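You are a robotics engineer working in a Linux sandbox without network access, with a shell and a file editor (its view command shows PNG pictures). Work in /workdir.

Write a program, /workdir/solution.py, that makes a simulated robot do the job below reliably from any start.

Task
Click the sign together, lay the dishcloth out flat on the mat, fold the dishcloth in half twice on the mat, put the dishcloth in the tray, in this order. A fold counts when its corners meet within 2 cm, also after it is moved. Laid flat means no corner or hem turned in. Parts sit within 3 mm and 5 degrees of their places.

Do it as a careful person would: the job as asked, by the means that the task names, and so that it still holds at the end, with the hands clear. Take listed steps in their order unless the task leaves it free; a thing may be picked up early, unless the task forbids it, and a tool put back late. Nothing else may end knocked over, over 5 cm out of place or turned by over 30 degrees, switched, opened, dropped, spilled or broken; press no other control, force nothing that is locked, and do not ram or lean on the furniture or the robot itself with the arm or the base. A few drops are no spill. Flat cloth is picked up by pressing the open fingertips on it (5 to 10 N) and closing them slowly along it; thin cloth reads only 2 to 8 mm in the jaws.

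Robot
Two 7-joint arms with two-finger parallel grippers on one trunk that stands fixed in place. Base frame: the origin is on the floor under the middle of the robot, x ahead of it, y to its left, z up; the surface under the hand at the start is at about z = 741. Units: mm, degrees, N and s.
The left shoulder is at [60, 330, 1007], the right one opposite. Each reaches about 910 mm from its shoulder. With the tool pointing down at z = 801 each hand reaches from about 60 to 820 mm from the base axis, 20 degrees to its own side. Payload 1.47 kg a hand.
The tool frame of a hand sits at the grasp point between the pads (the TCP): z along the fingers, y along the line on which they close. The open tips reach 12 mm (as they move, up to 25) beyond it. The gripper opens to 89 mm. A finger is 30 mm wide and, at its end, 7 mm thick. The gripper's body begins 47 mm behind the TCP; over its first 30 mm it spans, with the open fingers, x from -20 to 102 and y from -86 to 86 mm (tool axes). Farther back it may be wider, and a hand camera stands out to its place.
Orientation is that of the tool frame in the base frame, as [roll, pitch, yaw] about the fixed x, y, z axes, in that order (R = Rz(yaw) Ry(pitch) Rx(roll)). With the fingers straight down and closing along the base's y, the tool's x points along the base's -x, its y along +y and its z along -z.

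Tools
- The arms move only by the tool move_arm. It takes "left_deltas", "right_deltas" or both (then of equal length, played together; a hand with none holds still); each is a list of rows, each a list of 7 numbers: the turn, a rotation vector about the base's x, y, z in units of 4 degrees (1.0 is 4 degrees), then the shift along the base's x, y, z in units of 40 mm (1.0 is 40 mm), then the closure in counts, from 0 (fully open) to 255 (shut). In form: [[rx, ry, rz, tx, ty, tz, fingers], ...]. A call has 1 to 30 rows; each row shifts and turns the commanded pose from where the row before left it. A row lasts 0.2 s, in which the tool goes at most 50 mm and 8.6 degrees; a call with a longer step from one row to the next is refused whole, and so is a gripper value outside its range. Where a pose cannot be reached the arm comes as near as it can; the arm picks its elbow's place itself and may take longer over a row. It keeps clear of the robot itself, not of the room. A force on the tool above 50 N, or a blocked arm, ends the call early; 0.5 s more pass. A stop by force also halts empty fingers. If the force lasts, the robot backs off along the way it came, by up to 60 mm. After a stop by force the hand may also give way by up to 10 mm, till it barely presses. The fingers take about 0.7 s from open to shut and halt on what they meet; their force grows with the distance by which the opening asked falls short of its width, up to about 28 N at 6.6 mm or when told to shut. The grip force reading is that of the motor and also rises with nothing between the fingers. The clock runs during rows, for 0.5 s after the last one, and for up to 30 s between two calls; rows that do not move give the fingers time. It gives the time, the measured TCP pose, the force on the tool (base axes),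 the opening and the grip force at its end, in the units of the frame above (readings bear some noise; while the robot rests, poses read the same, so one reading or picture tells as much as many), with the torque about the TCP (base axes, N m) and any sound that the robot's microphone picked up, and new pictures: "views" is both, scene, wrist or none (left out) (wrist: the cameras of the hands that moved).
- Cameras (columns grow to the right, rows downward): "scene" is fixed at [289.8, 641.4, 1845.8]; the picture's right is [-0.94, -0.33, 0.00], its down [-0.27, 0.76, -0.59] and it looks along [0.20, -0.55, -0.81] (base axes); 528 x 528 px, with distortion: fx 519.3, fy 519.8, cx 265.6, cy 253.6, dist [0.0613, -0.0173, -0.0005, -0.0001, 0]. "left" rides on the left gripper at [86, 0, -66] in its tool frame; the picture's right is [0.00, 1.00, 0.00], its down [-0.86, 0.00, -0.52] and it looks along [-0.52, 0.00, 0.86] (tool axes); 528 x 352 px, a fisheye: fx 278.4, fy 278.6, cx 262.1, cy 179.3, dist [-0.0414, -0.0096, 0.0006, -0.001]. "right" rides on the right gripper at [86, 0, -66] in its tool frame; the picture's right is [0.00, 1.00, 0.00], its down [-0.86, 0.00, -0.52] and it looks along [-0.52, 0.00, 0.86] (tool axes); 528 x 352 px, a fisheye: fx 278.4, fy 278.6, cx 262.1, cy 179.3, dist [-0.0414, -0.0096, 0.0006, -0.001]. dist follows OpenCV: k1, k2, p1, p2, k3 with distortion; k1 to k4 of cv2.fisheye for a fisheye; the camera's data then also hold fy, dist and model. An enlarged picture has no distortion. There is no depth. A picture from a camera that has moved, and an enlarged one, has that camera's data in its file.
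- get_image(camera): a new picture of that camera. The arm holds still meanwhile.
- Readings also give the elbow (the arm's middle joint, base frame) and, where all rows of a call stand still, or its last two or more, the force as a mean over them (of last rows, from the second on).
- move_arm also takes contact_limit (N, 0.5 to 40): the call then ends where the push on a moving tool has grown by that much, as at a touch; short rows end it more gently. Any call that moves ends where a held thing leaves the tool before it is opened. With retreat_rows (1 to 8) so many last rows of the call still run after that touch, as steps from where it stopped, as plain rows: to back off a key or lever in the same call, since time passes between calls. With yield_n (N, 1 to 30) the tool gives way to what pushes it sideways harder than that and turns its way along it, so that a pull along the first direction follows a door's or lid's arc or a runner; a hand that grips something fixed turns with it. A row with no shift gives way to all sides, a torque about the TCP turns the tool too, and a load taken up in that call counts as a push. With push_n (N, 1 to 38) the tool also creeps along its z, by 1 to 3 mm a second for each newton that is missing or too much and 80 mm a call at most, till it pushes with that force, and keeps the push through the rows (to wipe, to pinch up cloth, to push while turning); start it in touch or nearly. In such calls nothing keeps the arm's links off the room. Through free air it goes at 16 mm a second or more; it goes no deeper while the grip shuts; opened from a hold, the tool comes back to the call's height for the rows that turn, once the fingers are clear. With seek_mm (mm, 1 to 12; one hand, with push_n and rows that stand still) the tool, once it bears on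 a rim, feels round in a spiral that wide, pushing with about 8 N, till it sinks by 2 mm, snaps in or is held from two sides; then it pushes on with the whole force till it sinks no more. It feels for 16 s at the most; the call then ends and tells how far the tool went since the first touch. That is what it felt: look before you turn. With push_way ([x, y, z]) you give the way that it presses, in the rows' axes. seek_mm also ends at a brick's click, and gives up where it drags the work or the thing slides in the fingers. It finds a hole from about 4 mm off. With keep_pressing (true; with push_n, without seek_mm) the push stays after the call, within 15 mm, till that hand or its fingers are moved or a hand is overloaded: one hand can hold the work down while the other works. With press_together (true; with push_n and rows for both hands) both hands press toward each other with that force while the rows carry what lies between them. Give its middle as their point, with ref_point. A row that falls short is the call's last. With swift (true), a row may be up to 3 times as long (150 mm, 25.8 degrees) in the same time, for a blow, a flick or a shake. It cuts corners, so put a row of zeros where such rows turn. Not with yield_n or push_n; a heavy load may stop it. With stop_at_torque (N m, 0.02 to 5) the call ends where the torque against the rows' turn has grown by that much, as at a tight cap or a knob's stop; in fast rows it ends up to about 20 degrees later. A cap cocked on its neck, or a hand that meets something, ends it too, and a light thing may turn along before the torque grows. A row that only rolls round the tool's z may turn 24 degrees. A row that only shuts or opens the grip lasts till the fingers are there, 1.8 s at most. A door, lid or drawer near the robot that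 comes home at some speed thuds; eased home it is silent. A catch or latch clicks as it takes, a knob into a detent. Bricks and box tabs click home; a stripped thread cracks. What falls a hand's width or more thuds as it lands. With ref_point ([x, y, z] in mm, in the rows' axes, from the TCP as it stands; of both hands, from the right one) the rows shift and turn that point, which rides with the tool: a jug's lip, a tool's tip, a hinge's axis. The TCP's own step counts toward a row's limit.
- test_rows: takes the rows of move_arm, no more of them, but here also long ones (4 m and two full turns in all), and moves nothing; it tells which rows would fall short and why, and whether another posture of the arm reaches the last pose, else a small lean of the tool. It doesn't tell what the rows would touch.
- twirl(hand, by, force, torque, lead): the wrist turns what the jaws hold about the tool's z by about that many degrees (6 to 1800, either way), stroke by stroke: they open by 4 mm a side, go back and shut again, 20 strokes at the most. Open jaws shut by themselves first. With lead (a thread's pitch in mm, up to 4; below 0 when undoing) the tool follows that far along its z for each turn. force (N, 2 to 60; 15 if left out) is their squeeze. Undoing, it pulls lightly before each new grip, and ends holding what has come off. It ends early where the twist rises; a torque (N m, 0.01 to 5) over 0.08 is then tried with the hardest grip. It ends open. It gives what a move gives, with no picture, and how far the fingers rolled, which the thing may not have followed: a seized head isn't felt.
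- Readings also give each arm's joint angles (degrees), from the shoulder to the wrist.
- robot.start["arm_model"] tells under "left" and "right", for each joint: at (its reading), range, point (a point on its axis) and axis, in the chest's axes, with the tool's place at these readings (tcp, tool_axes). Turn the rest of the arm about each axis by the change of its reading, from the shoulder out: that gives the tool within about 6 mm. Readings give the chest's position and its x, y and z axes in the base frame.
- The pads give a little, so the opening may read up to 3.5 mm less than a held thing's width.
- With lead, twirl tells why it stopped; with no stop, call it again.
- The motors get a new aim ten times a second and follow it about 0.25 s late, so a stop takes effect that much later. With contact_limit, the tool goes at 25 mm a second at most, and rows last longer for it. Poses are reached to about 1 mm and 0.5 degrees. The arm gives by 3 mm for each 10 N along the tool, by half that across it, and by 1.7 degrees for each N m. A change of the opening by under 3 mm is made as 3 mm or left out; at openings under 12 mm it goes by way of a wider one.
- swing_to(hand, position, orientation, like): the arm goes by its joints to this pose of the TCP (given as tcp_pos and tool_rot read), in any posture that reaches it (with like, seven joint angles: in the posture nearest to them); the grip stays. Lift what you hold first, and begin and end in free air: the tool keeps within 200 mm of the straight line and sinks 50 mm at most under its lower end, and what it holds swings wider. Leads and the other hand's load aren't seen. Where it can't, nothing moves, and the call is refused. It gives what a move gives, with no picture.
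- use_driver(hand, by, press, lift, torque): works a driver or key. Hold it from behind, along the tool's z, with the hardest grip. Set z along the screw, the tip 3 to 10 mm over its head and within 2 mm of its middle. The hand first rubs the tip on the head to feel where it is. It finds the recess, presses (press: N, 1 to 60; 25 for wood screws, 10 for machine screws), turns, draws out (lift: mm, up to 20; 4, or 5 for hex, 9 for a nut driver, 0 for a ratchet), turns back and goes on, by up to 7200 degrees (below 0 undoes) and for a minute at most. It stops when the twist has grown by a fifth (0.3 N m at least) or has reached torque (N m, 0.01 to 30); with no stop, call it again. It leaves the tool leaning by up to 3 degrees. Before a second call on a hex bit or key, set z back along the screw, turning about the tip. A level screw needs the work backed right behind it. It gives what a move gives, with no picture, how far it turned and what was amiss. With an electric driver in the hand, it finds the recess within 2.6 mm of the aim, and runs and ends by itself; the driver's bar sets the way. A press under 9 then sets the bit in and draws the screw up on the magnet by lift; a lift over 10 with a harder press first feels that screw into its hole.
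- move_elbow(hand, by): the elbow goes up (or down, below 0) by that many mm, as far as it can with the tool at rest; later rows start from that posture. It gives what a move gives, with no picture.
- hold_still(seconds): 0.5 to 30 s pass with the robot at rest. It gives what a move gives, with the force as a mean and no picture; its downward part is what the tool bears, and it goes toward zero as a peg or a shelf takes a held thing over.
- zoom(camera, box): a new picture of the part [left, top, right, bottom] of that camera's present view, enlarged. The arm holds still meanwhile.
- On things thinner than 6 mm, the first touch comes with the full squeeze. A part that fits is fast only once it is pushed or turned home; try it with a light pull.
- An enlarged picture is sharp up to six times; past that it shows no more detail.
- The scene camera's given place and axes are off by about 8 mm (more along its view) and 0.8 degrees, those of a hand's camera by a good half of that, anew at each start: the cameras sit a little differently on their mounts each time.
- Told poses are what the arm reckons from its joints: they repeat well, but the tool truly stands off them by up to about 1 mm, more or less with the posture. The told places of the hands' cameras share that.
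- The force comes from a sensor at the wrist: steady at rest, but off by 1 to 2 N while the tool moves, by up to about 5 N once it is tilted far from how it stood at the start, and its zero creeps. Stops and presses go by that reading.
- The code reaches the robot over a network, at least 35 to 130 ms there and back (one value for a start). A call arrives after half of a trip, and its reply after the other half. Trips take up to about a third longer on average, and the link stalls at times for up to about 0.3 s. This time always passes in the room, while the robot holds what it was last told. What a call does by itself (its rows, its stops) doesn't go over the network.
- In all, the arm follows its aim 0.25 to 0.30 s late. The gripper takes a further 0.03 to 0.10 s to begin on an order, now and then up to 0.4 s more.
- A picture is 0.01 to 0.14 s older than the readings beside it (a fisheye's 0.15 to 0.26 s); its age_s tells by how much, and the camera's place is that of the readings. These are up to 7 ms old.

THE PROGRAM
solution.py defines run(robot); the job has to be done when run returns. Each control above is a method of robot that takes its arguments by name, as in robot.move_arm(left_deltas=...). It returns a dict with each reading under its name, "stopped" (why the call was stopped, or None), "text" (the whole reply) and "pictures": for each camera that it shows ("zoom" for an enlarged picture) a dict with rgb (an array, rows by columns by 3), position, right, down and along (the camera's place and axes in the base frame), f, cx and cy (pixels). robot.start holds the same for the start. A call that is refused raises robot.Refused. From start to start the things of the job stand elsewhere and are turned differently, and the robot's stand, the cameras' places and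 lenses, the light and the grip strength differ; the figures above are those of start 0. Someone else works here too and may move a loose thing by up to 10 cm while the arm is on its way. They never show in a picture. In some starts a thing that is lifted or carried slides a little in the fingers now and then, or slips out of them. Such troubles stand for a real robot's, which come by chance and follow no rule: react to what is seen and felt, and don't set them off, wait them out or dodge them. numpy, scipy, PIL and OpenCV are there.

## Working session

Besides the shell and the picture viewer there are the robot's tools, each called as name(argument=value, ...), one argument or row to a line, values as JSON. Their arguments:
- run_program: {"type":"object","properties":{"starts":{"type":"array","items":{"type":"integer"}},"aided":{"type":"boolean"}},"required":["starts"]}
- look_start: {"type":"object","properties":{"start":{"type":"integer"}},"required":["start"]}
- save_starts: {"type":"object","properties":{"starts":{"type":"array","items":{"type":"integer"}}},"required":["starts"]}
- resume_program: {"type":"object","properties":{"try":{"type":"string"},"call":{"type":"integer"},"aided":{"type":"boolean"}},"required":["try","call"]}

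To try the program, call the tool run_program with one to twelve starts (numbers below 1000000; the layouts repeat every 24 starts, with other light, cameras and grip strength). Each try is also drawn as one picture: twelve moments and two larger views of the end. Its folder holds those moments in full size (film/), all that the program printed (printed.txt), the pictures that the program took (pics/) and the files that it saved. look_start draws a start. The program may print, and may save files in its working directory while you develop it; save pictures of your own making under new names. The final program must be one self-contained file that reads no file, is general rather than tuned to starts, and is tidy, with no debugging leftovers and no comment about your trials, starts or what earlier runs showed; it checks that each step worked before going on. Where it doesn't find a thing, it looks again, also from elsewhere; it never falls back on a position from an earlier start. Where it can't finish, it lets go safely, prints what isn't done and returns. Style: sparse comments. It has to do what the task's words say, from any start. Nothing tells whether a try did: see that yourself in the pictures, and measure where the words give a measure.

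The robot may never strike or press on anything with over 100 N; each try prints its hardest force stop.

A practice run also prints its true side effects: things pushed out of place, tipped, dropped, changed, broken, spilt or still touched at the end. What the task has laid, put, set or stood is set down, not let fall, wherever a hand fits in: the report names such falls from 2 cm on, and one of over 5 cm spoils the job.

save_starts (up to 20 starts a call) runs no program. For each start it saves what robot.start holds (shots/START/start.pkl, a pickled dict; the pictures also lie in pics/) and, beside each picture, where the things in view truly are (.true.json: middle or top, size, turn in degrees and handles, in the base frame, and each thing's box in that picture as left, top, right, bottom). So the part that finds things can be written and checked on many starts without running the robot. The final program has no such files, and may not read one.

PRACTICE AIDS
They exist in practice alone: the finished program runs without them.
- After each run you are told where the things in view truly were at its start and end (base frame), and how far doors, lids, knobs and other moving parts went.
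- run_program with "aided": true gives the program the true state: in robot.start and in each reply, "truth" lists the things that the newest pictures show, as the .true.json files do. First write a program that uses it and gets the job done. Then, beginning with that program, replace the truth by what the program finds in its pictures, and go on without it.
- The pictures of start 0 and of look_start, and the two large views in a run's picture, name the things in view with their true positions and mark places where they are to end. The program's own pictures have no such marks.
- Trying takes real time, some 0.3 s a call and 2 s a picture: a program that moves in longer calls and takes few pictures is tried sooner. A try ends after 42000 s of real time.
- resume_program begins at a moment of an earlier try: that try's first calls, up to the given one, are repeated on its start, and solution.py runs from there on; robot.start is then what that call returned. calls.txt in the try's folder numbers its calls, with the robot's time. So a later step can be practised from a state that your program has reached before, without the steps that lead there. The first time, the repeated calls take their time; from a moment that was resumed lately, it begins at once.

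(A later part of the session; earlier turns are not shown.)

```bash
cd /workdir; cat src/g_sign.py
```

```text
# ---------------------------------------------------------------- handling the parts

SEATS = ((Post, Foot, (32, 0, 14)), (Post, Foot, (-32, 0, 14)), (Frame, Foot, (0, 0, 74)),
         (Card, Frame, (0, 0, 17)), (Clip, Card, (0, 0, 50)))


def locate(rig, kind):
    """A loose part of this kind; if one is missing the table is searched again, and from under the cloth."""
    for shift in (0, 60, -60, None):
        loose = sorted((part for part in rig.all(kind) if not part.host), key=lambda part: part.fumbled)
        if any(part.touches_cloth for part in loose[:1]) and kind is not Card:
            uncover(rig)
        for part in loose:
            if not (part.confirmed or inspect(rig, part)):
                rig.parts.remove(part)
                rig.strayed = True
        if len(rig.all(kind)) == dict(KIT)[kind]:
            if loose[0].touches_cloth and kind is not Card and not rig.uncovered:
                return locate(rig, kind)
            return loose[0]
        if shift is None:
            raise Hopeless(f"the {kind.__name__.lower()} was not found")
        if shift == 60 or not (shift or rig.strayed):
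            uncover(rig)
        rig.doubted, views = [], list(look_over(rig, shift))
        take_stock(rig, views, [kind])
        if len(rig.all(kind)) < dict(KIT)[kind] and rig.strayed:
            hunt(rig, kind, views)


def look_again(hand, part):
    """Measures a part from the place where the hand waits to take it."""
    part.confirmed, part.fumbled = False, part.fumbled + 1
    if settle_on(hand.rig, part, [hand.eye.zoom(part.centre, 130)], 4) < max(0.3, 0.82 - 0.2 * part.fumbled):
        raise Failed(f"the {part.name} has been moved")


def take_hold(hand, part, width, hold):
    """Counts the part as held if the fingers have shut to its width; if not they open and draw back."""
    if not -4.5 < hand.width - width < 2.5 or hand.width < 0.3:
        hand.grip(opening_for(width))
        hand.move(hand.aim_p + (-hand.aim_R[:, 2] if part.holder else Z) * HOVER)
        part.missed += 1
        raise Failed(f"the {part.name} was not gripped")
    R = hand.R @ hold[1].T
    part.place(hand.p - R @ hold[0], R, holder=hand)
    hand.held, hand.squeezed = part, float(hand.width)


def pick(hand, part, grip):
    p, R = compose(part.pose, grip.take)
    hand.other.park()
    hand.grip(opening_for(grip.width))
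    hand.go(p + Z * HOVER, R)
    look_again(hand, part)
    p, R = compose(part.pose, grip.take)
    hand.move(p + Z * 35, R, rest=1)
    hand.play(hand.line(p, step=5), contact_limit=5)
    if hand.p[2] < p[2] + 3:
        hand.grip(0)
    take_hold(hand, part, grip.width, grip.hold)
    hand.move(hand.aim_p + Z * 18, step=4)
    hand.move(hand.aim_p + Z * (HOVER - 18), step=12)


def hand_over(card, give, take, goal, grip):
    """One hand pinches the flat card by its ends, with a corner of each fingertip, and holds it out for the other to take by its faces."""
    giver, taker, (p, R) = give.hand, take.hand, give.track[0]
    pinched = card.R.T @ (p - card.p), card.R.T @ R
    taker.park()
    taker.grip(opening_for(grip.width))
    giver.grip(89)
    giver.go(p + lead(R) * 60, R, give.posture)
    look_again(giver, card)
    (low, R), *track = carrying(card, pinched, goal)
    giver.home_in(low + Z * 5, R)
    giver.play([(None, None, None)] * 8, push_n=8, push_way=DOWN)
    giver.play([(None, None, w) for w in (85, 81, 77, 73, 0, 0, 0, 0)], push_n=8, push_way=DOWN)
    take_hold(giver, card, 84, pinched)
    try:
        together([giver], [[(p, R, None) for p, R in track]])
        p, R = take.track[0]
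        taker.go(p + lead(R) * 60, R, take.posture)
        still_held(giver)
        measure(giver.rig, card, [giver.eye.zoom(card.centre, 130)], (0.5, 1, 3), (8, 1, 1), axes=card.R)
        p, R = compose(card.pose, grip.hold)
        taker.move(p + lead(R) * 35, R)
        taker.move(p, step=6, rest=1)
        taker.grip(0)
        take_hold(taker, card, grip.width, grip.hold)
    except Failed:
        if giver.held:
            still_held(giver)
            giver.play(giver.line(at(giver.aim_p, low[2]), step=5), contact_limit=2.5)
            let_go(giver, (at(card.p, MAT), card.R))
        raise
    giver.held = None
    giver.grip(89)
    giver.move(giver.aim_p - giver.aim_R[:, 2] * 80, step=10)


def still_held(hand):
    if hand.width < hand.squeezed - min(2, hand.squeezed / 2):
        part, hand.held = hand.held, None
        part.fallen = hand.rig.strayed = True
        part.place(at(part.p, TABLE), turn(Z, hand.outward(part.p) + 90))
        raise Failed(f"the {part.name} slipped out of the fingers")


def tool_for(hand, pose):
    """The pose of the tool that brings the held part to this pose."""
    p, R = hand.held.local
    return pose[0] - pose[1] @ R.T @ p, pose[1] @ R.T


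def let_go(hand, pose, host=None):
    hand.grip(opening_for(hand.squeezed))
    part, hand.held = hand.held, None
    part.place(*pose, host=host)
    top = max(piece[:, 2].max() for piece in part.pieces())
    hand.move(at(hand.aim_p, max(hand.aim_p[2] + HOVER, top + 40)), step=12)


def set_down(hand, pose):
    p, R = tool_for(hand, pose)
    hand.go(p + Z * HOVER, R)
    still_held(hand)
    hand.move(p + Z * 14)
    hand.play(hand.line(p - Z * 3, step=3), contact_limit=2.5)
    let_go(hand, pose)


def watch(hand, point):
    """Brings the other camera to look at the point along this hand's closing line; returns the cameras that see it."""
    watcher = hand.other
    watcher.grip(89)
    spots = watcher.eye.vantages(point, watcher.outward(point) + np.arange(-60, 61, 20), (50, 65, 78), (270, 340), 8)
    arm = hand.body(hand.q[None], hand.width)[0]
    arm = arm[arm[:, 3] > 10]

    def drawback(spot):
        camera = spot[0] + spot[1] @ watcher.eye.place
        line = np.linspace(camera, point, 12)[:-1, None]
        gap = (norm(line - arm[:, :3]) - arm[:, 3]).min()
        return (spot[3] + 12 * (1 - abs(unit(point - camera) @ hand.R[:, 1])) + max(0, 30 - gap) / 4
                + max(0, 45 - watcher.room(spot[2][None], 89)[0]) / 4)

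    for spot in sorted(spots, key=drawback)[:3]:
        try:
            watcher.go(*spot[:3])
            return [hand.eye, watcher.eye]
        except Failed:
            continue
    return [hand.eye]


def find_in_fingers(hand, views):
    """Measures the held part, which may have slid or turned between the pads."""
    part, (p, R), fits = hand.held, hand.held.pose, []
    for slid, twist in itertools.product((0, 8, 16), (0, 10, -10)):
        spin = turn(hand.R[:, 1], twist)
        part.place(hand.p + spin @ (p - hand.p) - Z * slid, spin @ R, hand)
        fits.append((measure(hand.rig, part, views, (4, 0.5, 4), (0.3, 4, 0.3), axes=hand.R) + 0.08 * (not fits), part.pose))
        if fits[0][0] > 0.93:
            break
    support, pose = max(fits, key=lambda way: way[0])
    part.place(*(pose if support > 0.45 else (p, R)), hand)
    if support <= 0.45:
        raise Failed(f"the {part.name} is not seen in the fingers")


def sight_in(hand, eyes, foot, host):
    """Measures the held part and the sign with both cameras; along the sign the watching one alone compares the two."""
    rig, part = hand.rig, hand.held
    near = [eye.zoom(part.centre, 140) for eye in eyes]
    find_in_fingers(hand, near)
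    whole = [eye.zoom((foot.centre + host.centre) / 2, 170 + host.p[2] - TABLE) for eye in eyes]
    if settle_on(rig, foot, whole, 6) < (0.35 if foot.confirmed else 0.5):
        raise Failed("the foot has been moved")
    if host is not foot:
        measure(rig, host, [eye.zoom(host.centre, 140) for eye in eyes], (0, 0.7, 0.7), (0.7, 0.3, 0.5), (3, 2, 1, 0.6), host.R)
    if type(part) in (Card, Clip):
        for thing, views in ((part, near), (foot, whole)):
            measure(rig, thing, views[-1:], (2, 0, 0), (0, 0, 0), (3, 2, 1, 0.6), foot.R)


def click_in(hand, foot, host, seat):
    """Fits the held part into its seat, which is given in the host's frame."""
    rig, part = hand.rig, hand.held
    p, R = tool_for(hand, compose(host.pose, seat))
    hand.other.park()
    hand.go(p + Z * HOVER, R)
    still_held(hand)
    eyes = watch(hand, (part.centre + compose(host.pose, seat)[0]) / 2)
    sight_in(hand, eyes, foot, host)
    pose = compose(host.pose, seat)
    p, R = tool_for(hand, pose)
    hand.move(p + Z * HOVER, R)
    clicks = rig.clicks
    if hand.play(hand.line(p + Z * (part.travel + 5), step=2.5), contact_limit=4) and rig.clicks == clicks:
        raise Failed(f"the {part.name} has slid in the fingers")
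    for along, across in ((0, 0), (0, 1), (0, -1), (1.3, 0), (-1.3, 0), (0, 2), (0, -2)):
        if rig.clicks > clicks:
            break
        hand.home_in(p + host.R @ (along, across, 0) + Z * (part.travel + 5), R)
        zero = hand.force
        hand.play(hand.line(hand.aim_p - Z * (part.travel + 6), step=2), contact_limit=3)
        dbg(part.name, along, across, 'left', hand.p - p, hand.force)  #dbg
        if hand.p[2] > p[2] + part.resists:
            bear_down(hand, zero, 6, p[2])
            dbg('  pushed', hand.p - p, hand.force)  #dbg
        if hand.p[2] < p[2] + part.resists:
            break
    else:
        raise Failed(f"the {part.name} does not go in")
    home = rig.clicks > clicks or bear_down(hand, zero, part.takes, p[2] - 5)
    let_go(hand, pose, host)
    if not home:
        press_home(rig, part)


def bear_down(hand, zero, limit, lowest):
    """Pushes straight down till a click is heard or the limit is reached, then eases off; tells whether it got so far.

    Under load the arm gives outward and pitches, which would jam the part; each step takes that back.
    """
    p, R, aim_R, clicks = hand.p, hand.R, hand.aim_R, hand.rig.clicks
    way = -Z - 0.27 * heading(hand.outward(p))
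    for _ in range(20):
        sideways = at(0.3 * (hand.force - zero) + (p - hand.p) * (0.3 if hand.held else 1), 0)
        step = (hand.aim_p + min(3.5, limit / 3) * way + sideways, R @ hand.R.T @ hand.aim_R, None)
        stopped = hand.play([step, (None, None, None)])
        dbg2('     ', (hand.p - p).round(1), (hand.force - zero).round(1), stopped or '', 'snap' if 'snap' in hand.rig.reading['text'] else '')  #dbg
        home = hand.rig.clicks > clicks or (hand.force - zero)[2] > limit
        if home or stopped or hand.p[2] < lowest:
            break
    hand.play(hand.line(hand.p, aim_R, rows=4))
    return home


def press_home(rig, part):
    """Presses on the part from above with the shut fingertips, or with their lower edge where the tool has to lean."""
    top, lift, ways = part.p + part.R[:, 2] * part.crown, Z * (part.height - part.crown + 30), []
    tilts = np.repeat((0, 15, 30), 4)
    tools = np.array([tool(bearing(part.R[:, 0]) + spin, tilt) for spin, tilt in zip(itertools.cycle((0, 90, 180, 270)), tilts)])
    places = top - tools[:, :, 2] * tip(0) + tools[:, :, 0] * 14 * (tilts > 0)[:, None]
    for hand in rig.hands:
        q, strain = hand.chain.postures(places, tools)
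        strain = np.maximum(strain, hand.chain.solve(places + lift, tools, q, relax=0)[1])
        cost = strain + tilts / 5 + 100 * (hand.room(q, 0, [other for other in rig.parts if other.host], alone=True) < 5)
        cost += 50 * (part.crown < part.height) * (np.abs(tools[:, :, 0] @ part.R[:, 0]) > 0.5) * (tilts > 0)
        ways.append((cost.min(), hand, places[cost.argmin()], tools[cost.argmin()]))
    _, hand, p, R = min(ways, key=lambda way: way[0])
    hand.other.park()
    hand.grip(0)
    hand.go(p + lift, R)
    hand.home_in(p + Z * 14, R)
    zero = hand.force
    hand.play(hand.line(hand.aim_p - Z * 17, step=3), contact_limit=3)
    dbg('press left', hand.p - p, hand.side, round(np.degrees(np.arccos(-R[2, 2]))))  #dbg
    home = bear_down(hand, zero, 38, p[2] - 6)
    hand.move(p + lift)
    return home


def proudness(rig, part):
    """How far a fitted part stands above its seat; None if it is not seen there."""
    foot = rig.all(Foot)[0]
    seat, place = part.local, foot.local
    hands = sorted(rig.hands, key=lambda hand: norm(part.p - hand.chain.shoulder))
    for hand in hands:
        spots = hand.eye.vantages(part.centre, hand.outward(part.p) + np.arange(-40, 41, 20), (50, 65), (260,), alone=True)
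        for spot in sorted(spots, key=lambda spot: spot[3] + 6 * abs(spot[1][:, 0] @ foot.R[:, 0]) - 4 * spot[1][2, 2])[:1]:
            hand.other.park()
            hand.grip(89)
            hand.go(*spot[:3])
            views = [hand.eye.zoom((part.centre + foot.centre) / 2, 150 + part.p[2] - TABLE)]
            rig.parts.remove(part)
            settle_on(rig, foot, views, 4)
            rig.parts.append(part)
            support = measure(rig, part, views, (1.5, 0.5, 5), (0.5, 1.5, 0.5), axes=part.R)
            proud, part.local, foot.local = part.local[0][2] - seat[0][2], seat, place
            dbg('check', part.name, round(support, 2), round(proud, 1))  #dbg
            if support > 0.5:
                return proud
    return None


def back_off(rig):
    """Takes both hands up and away from whatever they are close to."""
    for hand in rig.hands:
        hand.aim_p, hand.aim_R = hand.p, hand.R
        if hand.held is None and hand.opening < 20:
            hand.grip(45)
        if hand.room(hand.q[None], hand.width, alone=True)[0] < 25:
            hand.play(hand.line(hand.p + Z * 60, step=12))


def free_spot(rig):
    spots = np.array([rig.mat[0] + (dx, dy, 0) for dx in (0, -70, 60) for dy in (-40, -130, 40)])
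    return spots[np.minimum(rig.clearance(np.c_[spots, np.zeros(len(spots))][:, None], floor=False), 130).argmax()]


def make_sure(rig, part):
    """Looks at a fitted part and presses it home if it stands proud."""
    for _ in range(3):
        proud = proudness(rig, part)
        if proud is None:
            part.place(at(part.p, TABLE), part.R)
            rig.strayed = True
            raise Failed(f"the {part.name} is not in its place")
        if proud < 2:
            return
        press_home(rig, part)
    raise Hopeless(f"the {part.name} does not go home")


def fetch(rig, part, seat):
    """Gets the part into a hand and returns the pose in which that hand can seat it, or else takes a step toward that."""
    seats, spot = [(seat[0], seat[1] @ turn(Z, spin)) for spin in part.spins], free_spot(rig)
    if way := part.missed < 2 and plan(rig, part, seats, spot):
        hand, grip, pose, final = way
        dbg('PLAN', part.name, hand.side, final)  #dbg
        pick(hand, part, grip)
        return pose if final else set_down(hand, pose)
    if way := part.missed < 2 and type(part) is Card and part.flat and plan_hand_over(rig, part, seats, spot):
        dbg('HANDOVER', way[0].hand.side, way[0].cost, way[1].cost, fmt(way[2][0]), fmt(way[2][1][:, 2] * 100), fmt(way[0].track[0][1].T * 100))  #dbg
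        hand_over(part, *way[:-1])
        return way[-1]
    part.confirmed, part.missed = False, 0
    stance = way_out(rig, part, spot)
    dbg('DRAG', part.name, stance.hand.side, stance.cost, fmt(part.centre), fmt(stance.track[-1][0] - stance.track[0][0]), fmt(stance.track[0][1] * 100))  #dbg
    slide([stance], 10)
    part.place(part.p + stance.track[-1][0] - stance.track[0][0], part.R)
    return None


def mount(rig, kind, host, place):
    """Gets one part into its place on the host, picking up from wherever a failed attempt has left off.

    A part that has fallen from right above its place may have dropped into it, so it is looked for there first.
    """
    foot, seat, troubles = rig.all(Foot)[0], (np.array(place, float), np.eye(3)), 0
    foot.confirmed = False
    for _ in range(14):
        hand = next((hand for hand in rig.hands if hand.held), None)
        for part in rig.all(kind):
            if part.fallen and norm((part.p - compose(host.pose, seat)[0])[:2]) < 25:
                part.place(*compose(host.pose, seat), host=host)
            part.fallen = False
        fitted = [part for part in rig.all(kind) if part.host and norm(part.local[0] - place) < 10]
        try:
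            if fitted:
                return make_sure(rig, fitted[0])
            if hand:
                still_held(hand)
                if not inspect(rig, foot):
                    raise Failed("the foot was not found")
                if troubles % 2 == 0 and hand.held.rests(foot.p):
                    put_aside(hand)
                    continue
            else:
                part = locate(rig, kind)
                pose = fetch(rig, part, compose(host.pose, seat))
                if not pose:
                    continue
                hand, seat = part.holder, (seat[0], host.R.T @ pose[1])
            click_in(hand, foot, host, seat)
        except Failed as why:
            print(f"Trying again: {why}.")
            troubles += 1
            back_off(rig)
    raise Hopeless(f"the {kind.__name__.lower()} could not be fitted")


def put_aside(hand):
    """Sets the held part down on the mat in the way that suits the arm best."""
    part = hand.held
    rests = part.rests(free_spot(hand.rig)) or Part.rests(part, free_spot(hand.rig))
    rests += [(p, R @ turn(Z, spin)) for p, R in rests for spin in part.spins if type(part) is Post]
    hold = (-part.local[1].T @ part.local[0], part.local[1].T)
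    hand.held = None
    cost = effort(hand, [Grip(hold, hold, hand.squeezed, True, 0)], rests, part)[0]
    hand.held = part
    if not np.isfinite(cost.min()):
        raise Failed(f"the {part.name} cannot be set down")
    hand.other.park()
    set_down(hand, rests[cost.argmin()])


def build_sign(rig):
    for kind, host, place in SEATS:
        mount(rig, kind, next(part for part in rig.all(host) if host is Foot or part.host), place)
```

```bash
cd /workdir; cat src/e_chart.py
```

```text
# ---------------------------------------------------------------- finding things

# Ranges of log R/G, log B/G and log G, each less the table's own.
SHADES = {
    "table": ((-0.09, 0.06), (-0.10, 0.20), (-1.2, 0.5)),
    "mat": ((0.04, 0.135), (-0.32, -0.19), (-0.3, 0.5)),
    "tray": ((-0.14, 0.15), (-0.45, -0.15), (0.42, 2)),
    "paper": ((0.11, 0.25), (-0.30, -0.12), (0.05, 2)),
    "black": ((0.08, 0.26), (-0.25, -0.09), (-1.5, -0.1)),
    "steel": ((0.09, 0.24), (-0.225, -0.08), (0.0, 2)),
    "grey": ((0.08, 0.26), (-0.25, -0.08), (-1.7, 0.5)),
    "red": ((0.62, 3), (-0.45, 0.05), (-1.5, 0.3)),
    "yellow": ((0.1, 0.55), (-3, -0.58), (-1, 2)),
    "brown": ((0.27, 0.62), (-0.95, -0.37), (-0.9, 0.6)),
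    "cloth": ((0.145, 3), (-0.37, -0.19), (-1.3, 2)),
}
CELL = 2.0
KIT = ((Foot, 1), (Card, 1), (Clip, 1), (Frame, 1), (Post, 2))
OUTLOOKS = {"left": ((430, 400), (640, 420), (640, 140)), "right": ((640, -60), (640, -350), (440, -130))}


def shades(view):
    """The picture's colours less those of the table, which is the bluest large thing in it.

    Burnt-out white is taken for cloth next to red stripes, and for the tray or paper elsewhere.
    """
    rgb = cv2.GaussianBlur(view.rgb, (0, 0), 0.9)
    r, g, b = np.log(rgb + 4).transpose(2, 0, 1)
    colours = np.stack([r - g, b - g, g], -1)
    lit = colours[g > np.percentile(g, 90) - 1.3]
    blueness = lit[:, 1] - lit[:, 0]
    mode = np.percentile(blueness, 96)
    for _ in range(3):
        mode = np.median(blueness[np.abs(blueness - mode) < 0.08])
    colours -= np.median(lit[np.abs(blueness - mode) < 0.08], 0)
    burnt = (rgb.max(-1) > 243) & (rgb.min(-1) > 180)
    striped = cv2.dilate(np.uint8(colours[..., 0] > 0.35), np.ones((31, 31)))[burnt]
    colours[burnt] = np.where(striped[:, None], (0.27, -0.27, 1), (0.13, -0.27, 1))
    return colours


def matches(colours, shade):
    low, high = np.transpose(SHADES[shade])
    return ((colours > low) & (colours < high)).all(-1)


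def grown(mask, mm):
    """The mask grown by so many millimetres, or shrunk if below zero."""
    if mm < 0:
        return ~grown(~mask, -mm)
    return cv2.distanceTransform(np.uint8(~mask), cv2.DIST_L2, 5) <= mm / CELL


def largest(mask):
    _, labels, stats, _ = cv2.connectedComponentsWithStats(np.uint8(mask))
    return labels == 1 + stats[1:, 4].argmax() if len(stats) > 1 else mask


def footprint(pieces, half):
    mask = np.zeros((2 * half + 1, 2 * half + 1), np.uint8)
    for piece in pieces:
        cv2.fillConvexPoly(mask, cv2.convexHull(np.int32((piece[:, 1::-1] / CELL + half) * 16)), 1, shift=4)
    return mask > 0


def share(layer, mask):
    """The mean of a layer under a mask, for each place of the mask."""
    return cv2.filter2D(layer, -1, np.float32(mask) / mask.sum(), borderType=cv2.BORDER_CONSTANT)


class Chart:
    """The table seen from above, put together from wide pictures."""

    def __init__(self, views, low=(130, -720), high=(1030, 800)):
        self.views = views
        self.grid = np.stack(np.meshgrid(*(np.arange(a, a + (b - a) // (4 * CELL) * 4 * CELL - 1, CELL) for a, b in zip(low[:2], high[:2])), indexing="ij"), -1)
        self.colours = [shades(view) for view in views]
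        self.free = [~own_hand(view, 5 if view.mount.any() else 16) & (colours[..., 2] > -1.7)
                     for view, colours in zip(views, self.colours)]

    def cover(self, pieces, margin=5):
        """Leaves out whatever these pieces account for."""
        self.free = [free & ~stencil(view, pieces, margin) for view, free in zip(self.views, self.free)]

    def layer(self, shade, z):
        """For each cell at this height, how far the pictures show this shade there; steep views count most."""
        coarse = cv2.resize(self.grid, None, fx=0.25, fy=0.25)
        points = np.dstack([coarse, np.full(coarse.shape[:2], z)])
        shown, seen = 0, 0.02
        for view, colours, free in zip(self.views, self.colours, self.free):
            pixels, weight = (cv2.resize(np.float32(values), self.grid.shape[1::-1])
                              for values in (view.project(points), unit(view.origin - points)[..., 2] ** 6))
            both = cv2.remap(np.float32(np.dstack([matches(colours, shade) & free, free])), pixels, None, cv2.INTER_LINEAR)
            shown, seen = shown + both[..., 0] * weight, seen + both[..., 1] * weight
        return shown / seen

    def best(self, score, yaws):
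        """The best value, place and yaw of a map that is made for each yaw."""
        found = []
        for yaw in yaws:
            values = score(turn(Z, yaw))
            cell = np.unravel_index(values.argmax(), values.shape)
            found.append((values[cell], at(self.grid[cell], TABLE), yaw))
        return max(found, key=lambda way: way[0])

    def slab(self, evidence, size, yaws):
        piece = block((-size[0] / 2, size[0] / 2), (-size[1] / 2, size[1] / 2), (0,))

        def score(R):
            return share(evidence, footprint([piece @ R.T], int(norm(piece[0]) / CELL) + 2))

        return self.best(score, self.best(score, yaws)[2] + np.arange(-2, 2.1, 0.5))

    def find(self, kind, allowed, disturbed):
        """Score and pose for each way in which such a part may lie, the likeliest first."""
        found = [(self.spot(kind, R, allowed), handicap) for R, handicap in kind.lies if disturbed or kind is not Card or not handicap]
        return [way[0] for way in sorted(found, key=lambda way: way[1] - way[0][0])]

    def spot(self, kind, R, allowed):
        """Score and pose of the likeliest part of this kind that lies in orientation R, at any yaw."""
        model = kind(Z * 0, R)
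        pieces = placed(model.solid, -model.centre, R)
        floor, top, raised = np.vstack(pieces)[:, 2].min(), np.vstack(pieces)[:, 2].max(), kind.raised * model.upright
        cuts = [(self.layer(kind.shade, round(TABLE + raised + (top - floor) * level)),
                 [piece * kind.core for piece in pieces if piece[:, 2].min() <= floor + (top - floor) * level <= piece[:, 2].max()])
                for level in kind.levels]
        clutter = 0.5 * self.layer("cloth", 741) + self.layer("brown", 750) if kind is Post else 0

        def score(spin):
            masks = [footprint(placed(cut, 0, spin), 44) for _, cut in cuts]
            around = grown(masks[0], 20) & ~grown(masks[0], 10)
            inside = np.mean([share(layer, mask) for (layer, _), mask in zip(cuts, masks)], 0)
            return (inside - share(0.7 * cuts[0][0] + clutter, around)) * allowed

        value, p, yaw = self.best(score, range(0, 360 if kind is Frame else 180, 10))
        return value, (p + Z * (raised - floor) - turn(Z, yaw) @ model.centre, turn(Z, yaw) @ R)


def look_over(rig, shift=0):
    """Wide pictures of the whole table, each with the camera that took it."""
    views = {}
    for hand in rig.hands:
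        hand.other.park()
        hand.grip(89)
        for place in OUTLOOKS[hand.side]:
            place = at(place, TABLE) + shift * Y - abs(shift) * X
            R = tool(0 if place[0] > 560 else hand.outward(place), 31)
            hand.go(hand.eye.pose(place, R, 390), R)
            views[hand.eye.wide()] = hand.eye
    return views


def find_furniture(rig, chart):
    """Places the table's edges, the mat, the leaflet and the carton."""
    table, paper = chart.layer("table", 741), chart.layer("paper", 741)
    rig.low, rig.high = np.percentile(chart.grid[grown(grown(table > 0.5, -8), 8)], (0.05, 99.95), axis=0)
    sure, p, yaw = chart.slab(chart.layer("mat", 741) - table, (330, 460), range(-16, 17, 4))
    rig.mat = at(p, MAT), yaw

    def foot_line(R):
        bands = ([block((0, 24), (-210, 210), (0,))], [block((-20, 0), (-210, 210), (0,))],
                 [block((0, 24), (212 * s, 240 * s), (0,)) for s in (1, -1)])
        return sum(share(layer, footprint(placed(band, 0, R), 130)) for layer, band in zip((paper, table, table / 2), bands))

    upright, p, yaw = chart.best(foot_line, range(-40, 41, 2))
    if sure < 0.5 or upright < 1.5:
        raise Failed("the mat and the leaflet are not in sight")
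    R = turn(Z, yaw)
    rig.fixtures = {"leaflet": [Box(p + R @ (96 + 46 * s, 0, 133), R @ turn(Y, -19 * s), (12, 424, 284)) for s in (1, -1)]}
    brown = largest(grown(grown(chart.layer("brown", 810) > 0.5, -25), 25))
    if brown.any():
        middle, size, yaw = cv2.minAreaRect(np.float32(chart.grid[brown]))
        rig.fixtures["carton"] = [Box(at(middle, TABLE + 58), turn(Z, yaw), (*np.maximum(np.add(size, 30), 200), 116))]


def walls(tray):
    return [Box(tray.centre + tray.R[:, axis] * sign * (tray.half[axis] - inset), tray.R @ turn((Y, -X)[axis], sign * lean),
                np.where(np.arange(3) == axis, 6, (*(2 * tray.half[:2]), 64 / cos(lean))))
            for axis, inset, lean in ((0, 33, 45), (1, 22, 32)) for sign in (1, -1)]


def find_tray(rig, chart):
    evidence = chart.layer("tray", 803) - chart.layer("table", 803) - chart.layer("mat", 803)
    evidence -= chart.grid[..., 1] > rig.mat[0][1] - 150
    sure, p, yaw = chart.slab(evidence, (406, 274), range(-90, 90, 4))
    dbg2('tray sure %.2f' % sure, p, yaw)  #dbg
    if sure < 0.3:
        raise Failed("the tray is not in sight")
    rig.tray = Box(p + Z * 32, turn(Z, yaw), (412, 280, 64))
    rig.fixtures["tray"] = walls(rig.tray)


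def mask_known(rig, chart, sought=None):
    """Covers all that is known in the pictures and returns the cells in which a part could be."""
    lettering = Box(rig.mat[0] - heading(rig.mat[1]) * 141, turn(Z, rig.mat[1]), (16, 120, 1))
    floor = Box(at(rig.tray.centre, TABLE), rig.tray.R, (290, 200, 1))
    for view, free in zip(chart.views, chart.free):
        ground = view.onto(np.indices(view.size).T, TABLE)[..., :2]
        free &= ((ground > rig.low + 10) & (ground < rig.high - 10)).all(-1)
    for box in itertools.chain([lettering, floor], *(boxes for name, boxes in rig.fixtures.items()
                                                     if name != "block" or type(sought) is not Card)):
        chart.cover([box.lattice()], 4)
    for part in rig.parts:
        if not part.stands_on(sought):
            chart.cover(part.pieces(), 2)
    allowed = ((chart.grid > rig.low + 25) & (chart.grid < rig.high - 25)).all(-1)
    return allowed & (rig.fixtures["leaflet"][0].distance(np.dstack([chart.grid, np.full(allowed.shape, TABLE)])) > 4)


def find_parts(rig, views):
    """Adds the parts that are not accounted for, leaving out places where a closer look has shown nothing."""
    chart = Chart(views, rig.low, rig.high)
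    free = mask_known(rig, chart) * np.clip(1.25 - norm(chart.grid - rig.mat[0][:2]) / 1500, 0, 1)
    for kind, count in KIT:
        allowed = free.copy()
        for part in rig.doubted:
            allowed *= (norm(chart.grid - part.centre[:2]) > 30) | (type(part) is not kind)
        for _ in range(count - len(rig.all(kind))):
            sure, pose = chart.find(kind, allowed, rig.disturbed)[0]
            if sure > 0.33:
                rig.parts.append(kind(*pose))
                chart.cover(rig.parts[-1].pieces(), 6)


def settle_on(rig, part, views, reach):
    """Fits a part that rests on the table; returns the share of its outline that the pictures confirm."""
    lean, rise = 3 if type(part) is Card and part.in_block else 0, 0.3 if views[0].mount.any() else 5
    return measure(rig, part, views, (reach, reach, rise), (lean, 0, reach),
                   [r for r in (12, 8, 5, 3, 2, 1, 0.6) if r <= 1.5 * reach], turn(Z, bearing(part.R[:, 0])))


def recognise(rig, part, eye):
    """Searches for the part around its last place and measures it."""
    kind, before = type(part), part.pose
    chart = Chart([eye.wide()], part.centre - 170, part.centre + 170)
    nearness = np.clip(1.1 - norm(chart.grid - part.centre[:2]) / 400, 0, 1)
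    found = chart.find(kind, mask_known(rig, chart, part) * nearness, rig.disturbed)
    if found[0][0] < 0.25:
        return False
    sightings = [kind(p, R @ turn(Z, 180) if kind is Foot and R[:, 0] @ part.R[:, 0] < 0 else R)
                 for sure, (p, R) in found[:None if rig.disturbed else 1] if sure > 0.25]
    view, fits = eye.zoom(sightings[0].centre, 170), []
    for guess in (guess for sighting in sightings for guess in sighting.guesses()):
        part.place(*guess)
        fits.append((settle_on(rig, part, [view], 6) - 0.17 * (kind is Post and part.upright), part.pose))
    support, pose = max(fits, key=lambda way: way[0])
    part.confirmed = support > 0.63
    part.place(*(pose if part.confirmed else before))
    if part.confirmed:
        part.read(view)
        chart.cover(part.pieces(), 3)
        cloth = grown(grown(chart.layer("cloth", TABLE + 5) > 0.5, -6), 6)
        part.touches_cloth = (cloth & (norm(chart.grid - part.centre[:2]) < 30)).sum() > 10
        dbg2('near cloth', part.name, np.min(norm(chart.grid - part.centre[:2])[cloth], initial=200).round(), part.touches_cloth)  #dbg
        if kind is Card and part.in_block:
            rig.fixtures["block"] = [Box(at(part.p, TABLE + 10), turn(Z, bearing(part.R[:, 0])), (76, 28, 20))]
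    return part.confirmed


def inspect(rig, part):
    """Looks at a part from close by, from several places if need be; tells whether it is there."""
    hands = sorted((hand for hand in rig.hands if not hand.held), key=lambda hand: norm(part.p - hand.chain.shoulder))
    tried = []
    for hand in hands:
        spots = hand.eye.vantages(part.centre, hand.outward(part.p) + np.arange(-70, 71, 35), (20, 35, 50, 65), (250,), alone=True)

        def drawback(spot):
            camera = spot[0] + spot[1] @ hand.eye.place
            ray = unit(part.centre - camera)
            hidden = np.any([box.hides(camera, part.pieces()[0], 4) for box in neighbours(rig, part)], 0).mean()
            askance = abs(abs(ray @ part.R[:, 1]) - part.facing) * (abs(part.R[2, 1]) < 0.5)
            return (spot[3] + 8 * (1 + ray[2]) + 12 * askance + 15 * hidden
                    + sum(max(0, 40 - norm(turn_between(R, spot[1]))) for R in tried) / 4)

        for _ in range(min(len(spots), 3 - len(tried))):
            spot = min(spots, key=drawback)
            tried.append(spot[1])
            hand.other.park()
            hand.grip(89)
            hand.go(*spot[:3])
            if recognise(rig, part, hand.eye):
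                return True
    return False


def take_stock(rig, views, kinds):
    """Finds parts in the wide pictures and keeps those of these kinds only if a closer look bears them out."""
    for _ in range(4):
        find_parts(rig, views)
        wrong = [part for kind in kinds for part in rig.all(kind) if not (part.host or part.confirmed or inspect(rig, part))]
        rig.doubted += wrong
        rig.parts = [part for part in rig.parts if part not in wrong]
        if not wrong:
            return


def votes(rig, kind, view):
    """What each pixel says for or against a part of this kind along its ray.

    What known things hide does not count against it, and a ground that may have its shade counts less for it.
    """
    colours, mat = shades(view), Box(rig.mat[0], turn(Z, rig.mat[1]), (340, 470, 1))
    top = block(*np.transpose([rig.low, rig.high]), (TABLE,))
    ground = view.onto(np.indices(view.size).T, TABLE)
    doubtful = ((ground < top[0] - Z) | (ground > top[-1] + Z)).any(-1)
    doubtful |= stencil(view, [box.lattice() for name in ("leaflet", "carton") for box in rig.fixtures.get(name, [])], 2)
    match = matches(colours, kind.shade) | matches(colours, "grey") & (mat.distance(ground) > 3) & (kind is Frame)
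    known = [piece for part in rig.parts for piece in part.pieces()] + [box.lattice() for box in rig.fixtures.get("block", [])]
    alike = [piece for part in rig.parts if part.shade == kind.shade for piece in part.pieces()]
    return np.where(match, 1 - 0.6 * doubtful, -2.0 * ~stencil(view, known, 1)) * ~stencil(view, alike, 2) * ~own_hand(view, 5)


class Hull:
    """For each cell of space, how far the pictures agree on a part of this kind there."""

    def __init__(self, rig, kind, views, low, high, cell):
        self.foot, self.kind, self.low, self.cell = rig.all(Foot)[0], kind, at(np.maximum(low[:2], rig.low + 20), TABLE + 1), cell
        spans = [np.arange(a, b, cell) for a, b in zip(self.low, at(np.minimum(high[:2], rig.high - 20), TABLE + 150))]
        self.grid = np.stack(np.meshgrid(*spans, indexing="ij"), -1)
        total = sum(cv2.remap(np.float32(votes(rig, kind, view)), np.float32(view.project(self.grid)).reshape(len(self.grid), -1, 2),
                              None, cv2.INTER_LINEAR) for view in views)
        self.values, leaflet = np.clip(total / 3, -1, 1).reshape(self.grid.shape[:3]), rig.fixtures["leaflet"][0]
        points = self.grid[self.values > -1]
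        taken = rig.clearance(np.pad(points, ((0, 0), (0, 1)))[:, None], floor=False) < -2
        taken |= ((points - leaflet.centre) @ leaflet.R[:, 0] > 0) & (np.abs((points - leaflet.centre) @ leaflet.R[:, 1]) < 220)
        self.values[self.values > -1] = np.where(taken, -1, self.values[self.values > -1])

    def at(self, points):
        cells = np.rint((points - self.low) / self.cell).astype(int)
        inside = np.clip(cells, 0, np.subtract(self.values.shape, 1))
        return np.where((cells == inside).all(-1), self.values[tuple(np.moveaxis(inside, -1, 0))], -1)

    def tumbled(self):
        """Scores and poses of the part in any orientation, found by letting random ones climb; it has to rest on the table or the foot."""
        rng, model = np.random.default_rng(0), self.kind(0 * Z, np.eye(3))
        points, seeds = model.marrow(), self.grid[self.values > 0.35]
        if not len(seeds):
            return []

        def score(centres, turns):
            placed = np.einsum("nij,kj->nki", turns.as_matrix(), points) + centres[:, None]
            away = norm((centres - self.foot.p)[:, :2])
            afloat = np.maximum(0, placed[..., 2].min(1) - TABLE - 6 - 16 * (away < 90))
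            return self.at(placed).mean(1) - afloat / 40 - away / 2000

        turns = Rotation.from_quat(rng.normal(size=(20000, 4)))
        centres = rng.choice(seeds, len(turns)) - turns.apply(rng.choice(points, len(turns)))
        scores = score(centres, turns)
        for spread in np.repeat((8, 5, 3, 2, 1), 12):
            best = scores.argsort()[-int(80 * spread):]
            centres, turns, scores = centres[best], turns[best], scores[best]
            moved = centres + rng.normal(0, spread / 2, centres.shape)
            turned = Rotation.from_rotvec(rng.normal(0, spread / 50, centres.shape)) * turns
            now = score(moved, turned)
            better = now > scores
            centres[better], scores[better] = moved[better], now[better]
            turns = Rotation.from_quat(np.where(better[:, None], turned.as_quat(), turns.as_quat()))
        return [(value, (centre - R @ model.centre, R)) for value, centre, R in zip(scores, centres, turns.as_matrix())]

    def perched(self):
        """Scores and poses of a post that stands on the foot; only its top shows."""
        places = block(range(-50, 51, 2), range(-24, 25, 2), (14,)) @ self.foot.R.T + self.foot.p
        scores = self.at(places[:, None] + barrel([(6, 60), (3, 60), (2, 68)])).mean(1)
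        return [(scores.max(), (places[scores.argmax()], np.eye(3)))]

    def likeliest(self, count):
        """The best few poses that differ from each other, as parts."""
        found = []
        for score, pose in sorted(self.tumbled() + (self.perched() if self.kind is Post else []), key=lambda way: -way[0]):
            part = self.kind(*pose)
            if score > 0.1 and all(norm(part.centre - other.centre) > 8 or abs(part.R[:, 2] @ other.R[:, 2]) < 0.9 for other in found):
                found.append(part)
                dbg2('  hull', part.name, round(float(score), 2), fmt(part.centre), fmt(part.R.T * 100))  #dbg
                if len(found) == count:
                    break
        return found


def circle(rig, point):
    """Wide and enlarged pictures of a place from up to four different sides."""
    wides, zooms, rays = [], [], []
    for hand in sorted(rig.hands, key=lambda hand: -norm(point - hand.chain.shoulder)):
        spots = hand.eye.vantages(point, hand.outward(point) + np.arange(-90, 91, 30), (10, 30, 50, 65), (250,), alone=True)
        spots = [(spot, unit(point - spot[0] - spot[1] @ hand.eye.place)) for spot in spots]
        for _ in range(min(len(spots), 4 - len(rays) if rays or norm(point - hand.chain.shoulder) < norm(point - hand.other.chain.shoulder) else 2)):
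            spot, ray = min(spots, key=lambda way: way[0][3] / 40 - min((norm(way[1] - ray) for ray in rays), default=0) + 0.5 * way[1][2])
            rays.append(ray)
            with contextlib.suppress(Failed):
                hand.other.park()
                hand.grip(89)
                hand.go(*spot[:3])
                wides.append(hand.eye.wide())
                zooms.append(hand.eye.zoom(point, 170))
    return wides, zooms


def hunt(rig, kind, views):
    """Searches for a part that has come to rest in some odd way, leaning or lying on other things."""
    table = Hull(rig, kind, views, rig.low, rig.high, 5)
    for _ in range(3):
        rough = table.likeliest(1)
        if not rough:
            return
        centre, fits = rough[0].centre, []
        wides, zooms = circle(rig, centre)
        if KEEP_HUNT: pickle.dump(dict(kind=kind.__name__, centre=centre, parts=[(q.name, q.pose) for q in rig.parts], views=[[({**v.picture, 'rgb': cv2.imencode('.png', v.picture['rgb'])[1]}, v.p, v.R, v.width, v.mount) for v in vs] for vs in (views, wides, zooms)]), open('hunt%d.pkl' % len(LOG), 'wb')); keep(rig, 'huntstate%d.pkl' % len(LOG))  #dbg
        for sighting in Hull(rig, kind, wides, centre - 90, centre + 90, 2.5).likeliest(3) if wides else []:
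            for part in (kind(*guess) for guess in sighting.guesses()[:None if kind is Post else 1]):
                rig.parts.append(part)
                fits.append((measure(rig, part, zooms, (4, 4, 4), (5, 5, 5)), rig.parts.pop()))
        support, part = max(fits, key=lambda way: way[0], default=(0, None))
        if support > 0.55:
            part.read(max(zooms, key=lambda view: abs(view.axes[2] @ part.R[:, 1])))
            part.confirmed = True
            rig.parts.append(part)
            dbg('HUNTED', part.name, round(support, 2), fmt(part.centre), fmt(part.R.T * 100))  #dbg
            return
        table.values[norm(table.grid - centre) < 45] = -1


def survey(rig):
    """Charts the table and calibrates both cameras on the sign's foot."""
    views = {}
    for shift in (0, 60, -60):
        views.update(look_over(rig, shift))
        try:
            chart = Chart(list(views))
            find_furniture(rig, chart)
            find_tray(rig, chart)
            take_stock(rig, list(views), [Foot])
            for foot, hand in itertools.product(rig.all(Foot), rig.hands):
                if not hand.eye.calibrated:
                    calibrate(hand, foot)
        except Failed as why:
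            print(f"Looking again: {why}.")
        if all(hand.eye.calibrated for hand in rig.hands):
            break
        rig.parts, rig.doubted = [], []
    else:
        raise Failed("the things on the table were not found")
    chart = Chart([view.mounted(eye.mount) for view, eye in views.items()])
    find_furniture(rig, chart)
    find_tray(rig, chart)
    rig.parts = rig.all(Foot)
    take_stock(rig, chart.views, [kind for kind, _ in KIT])
```

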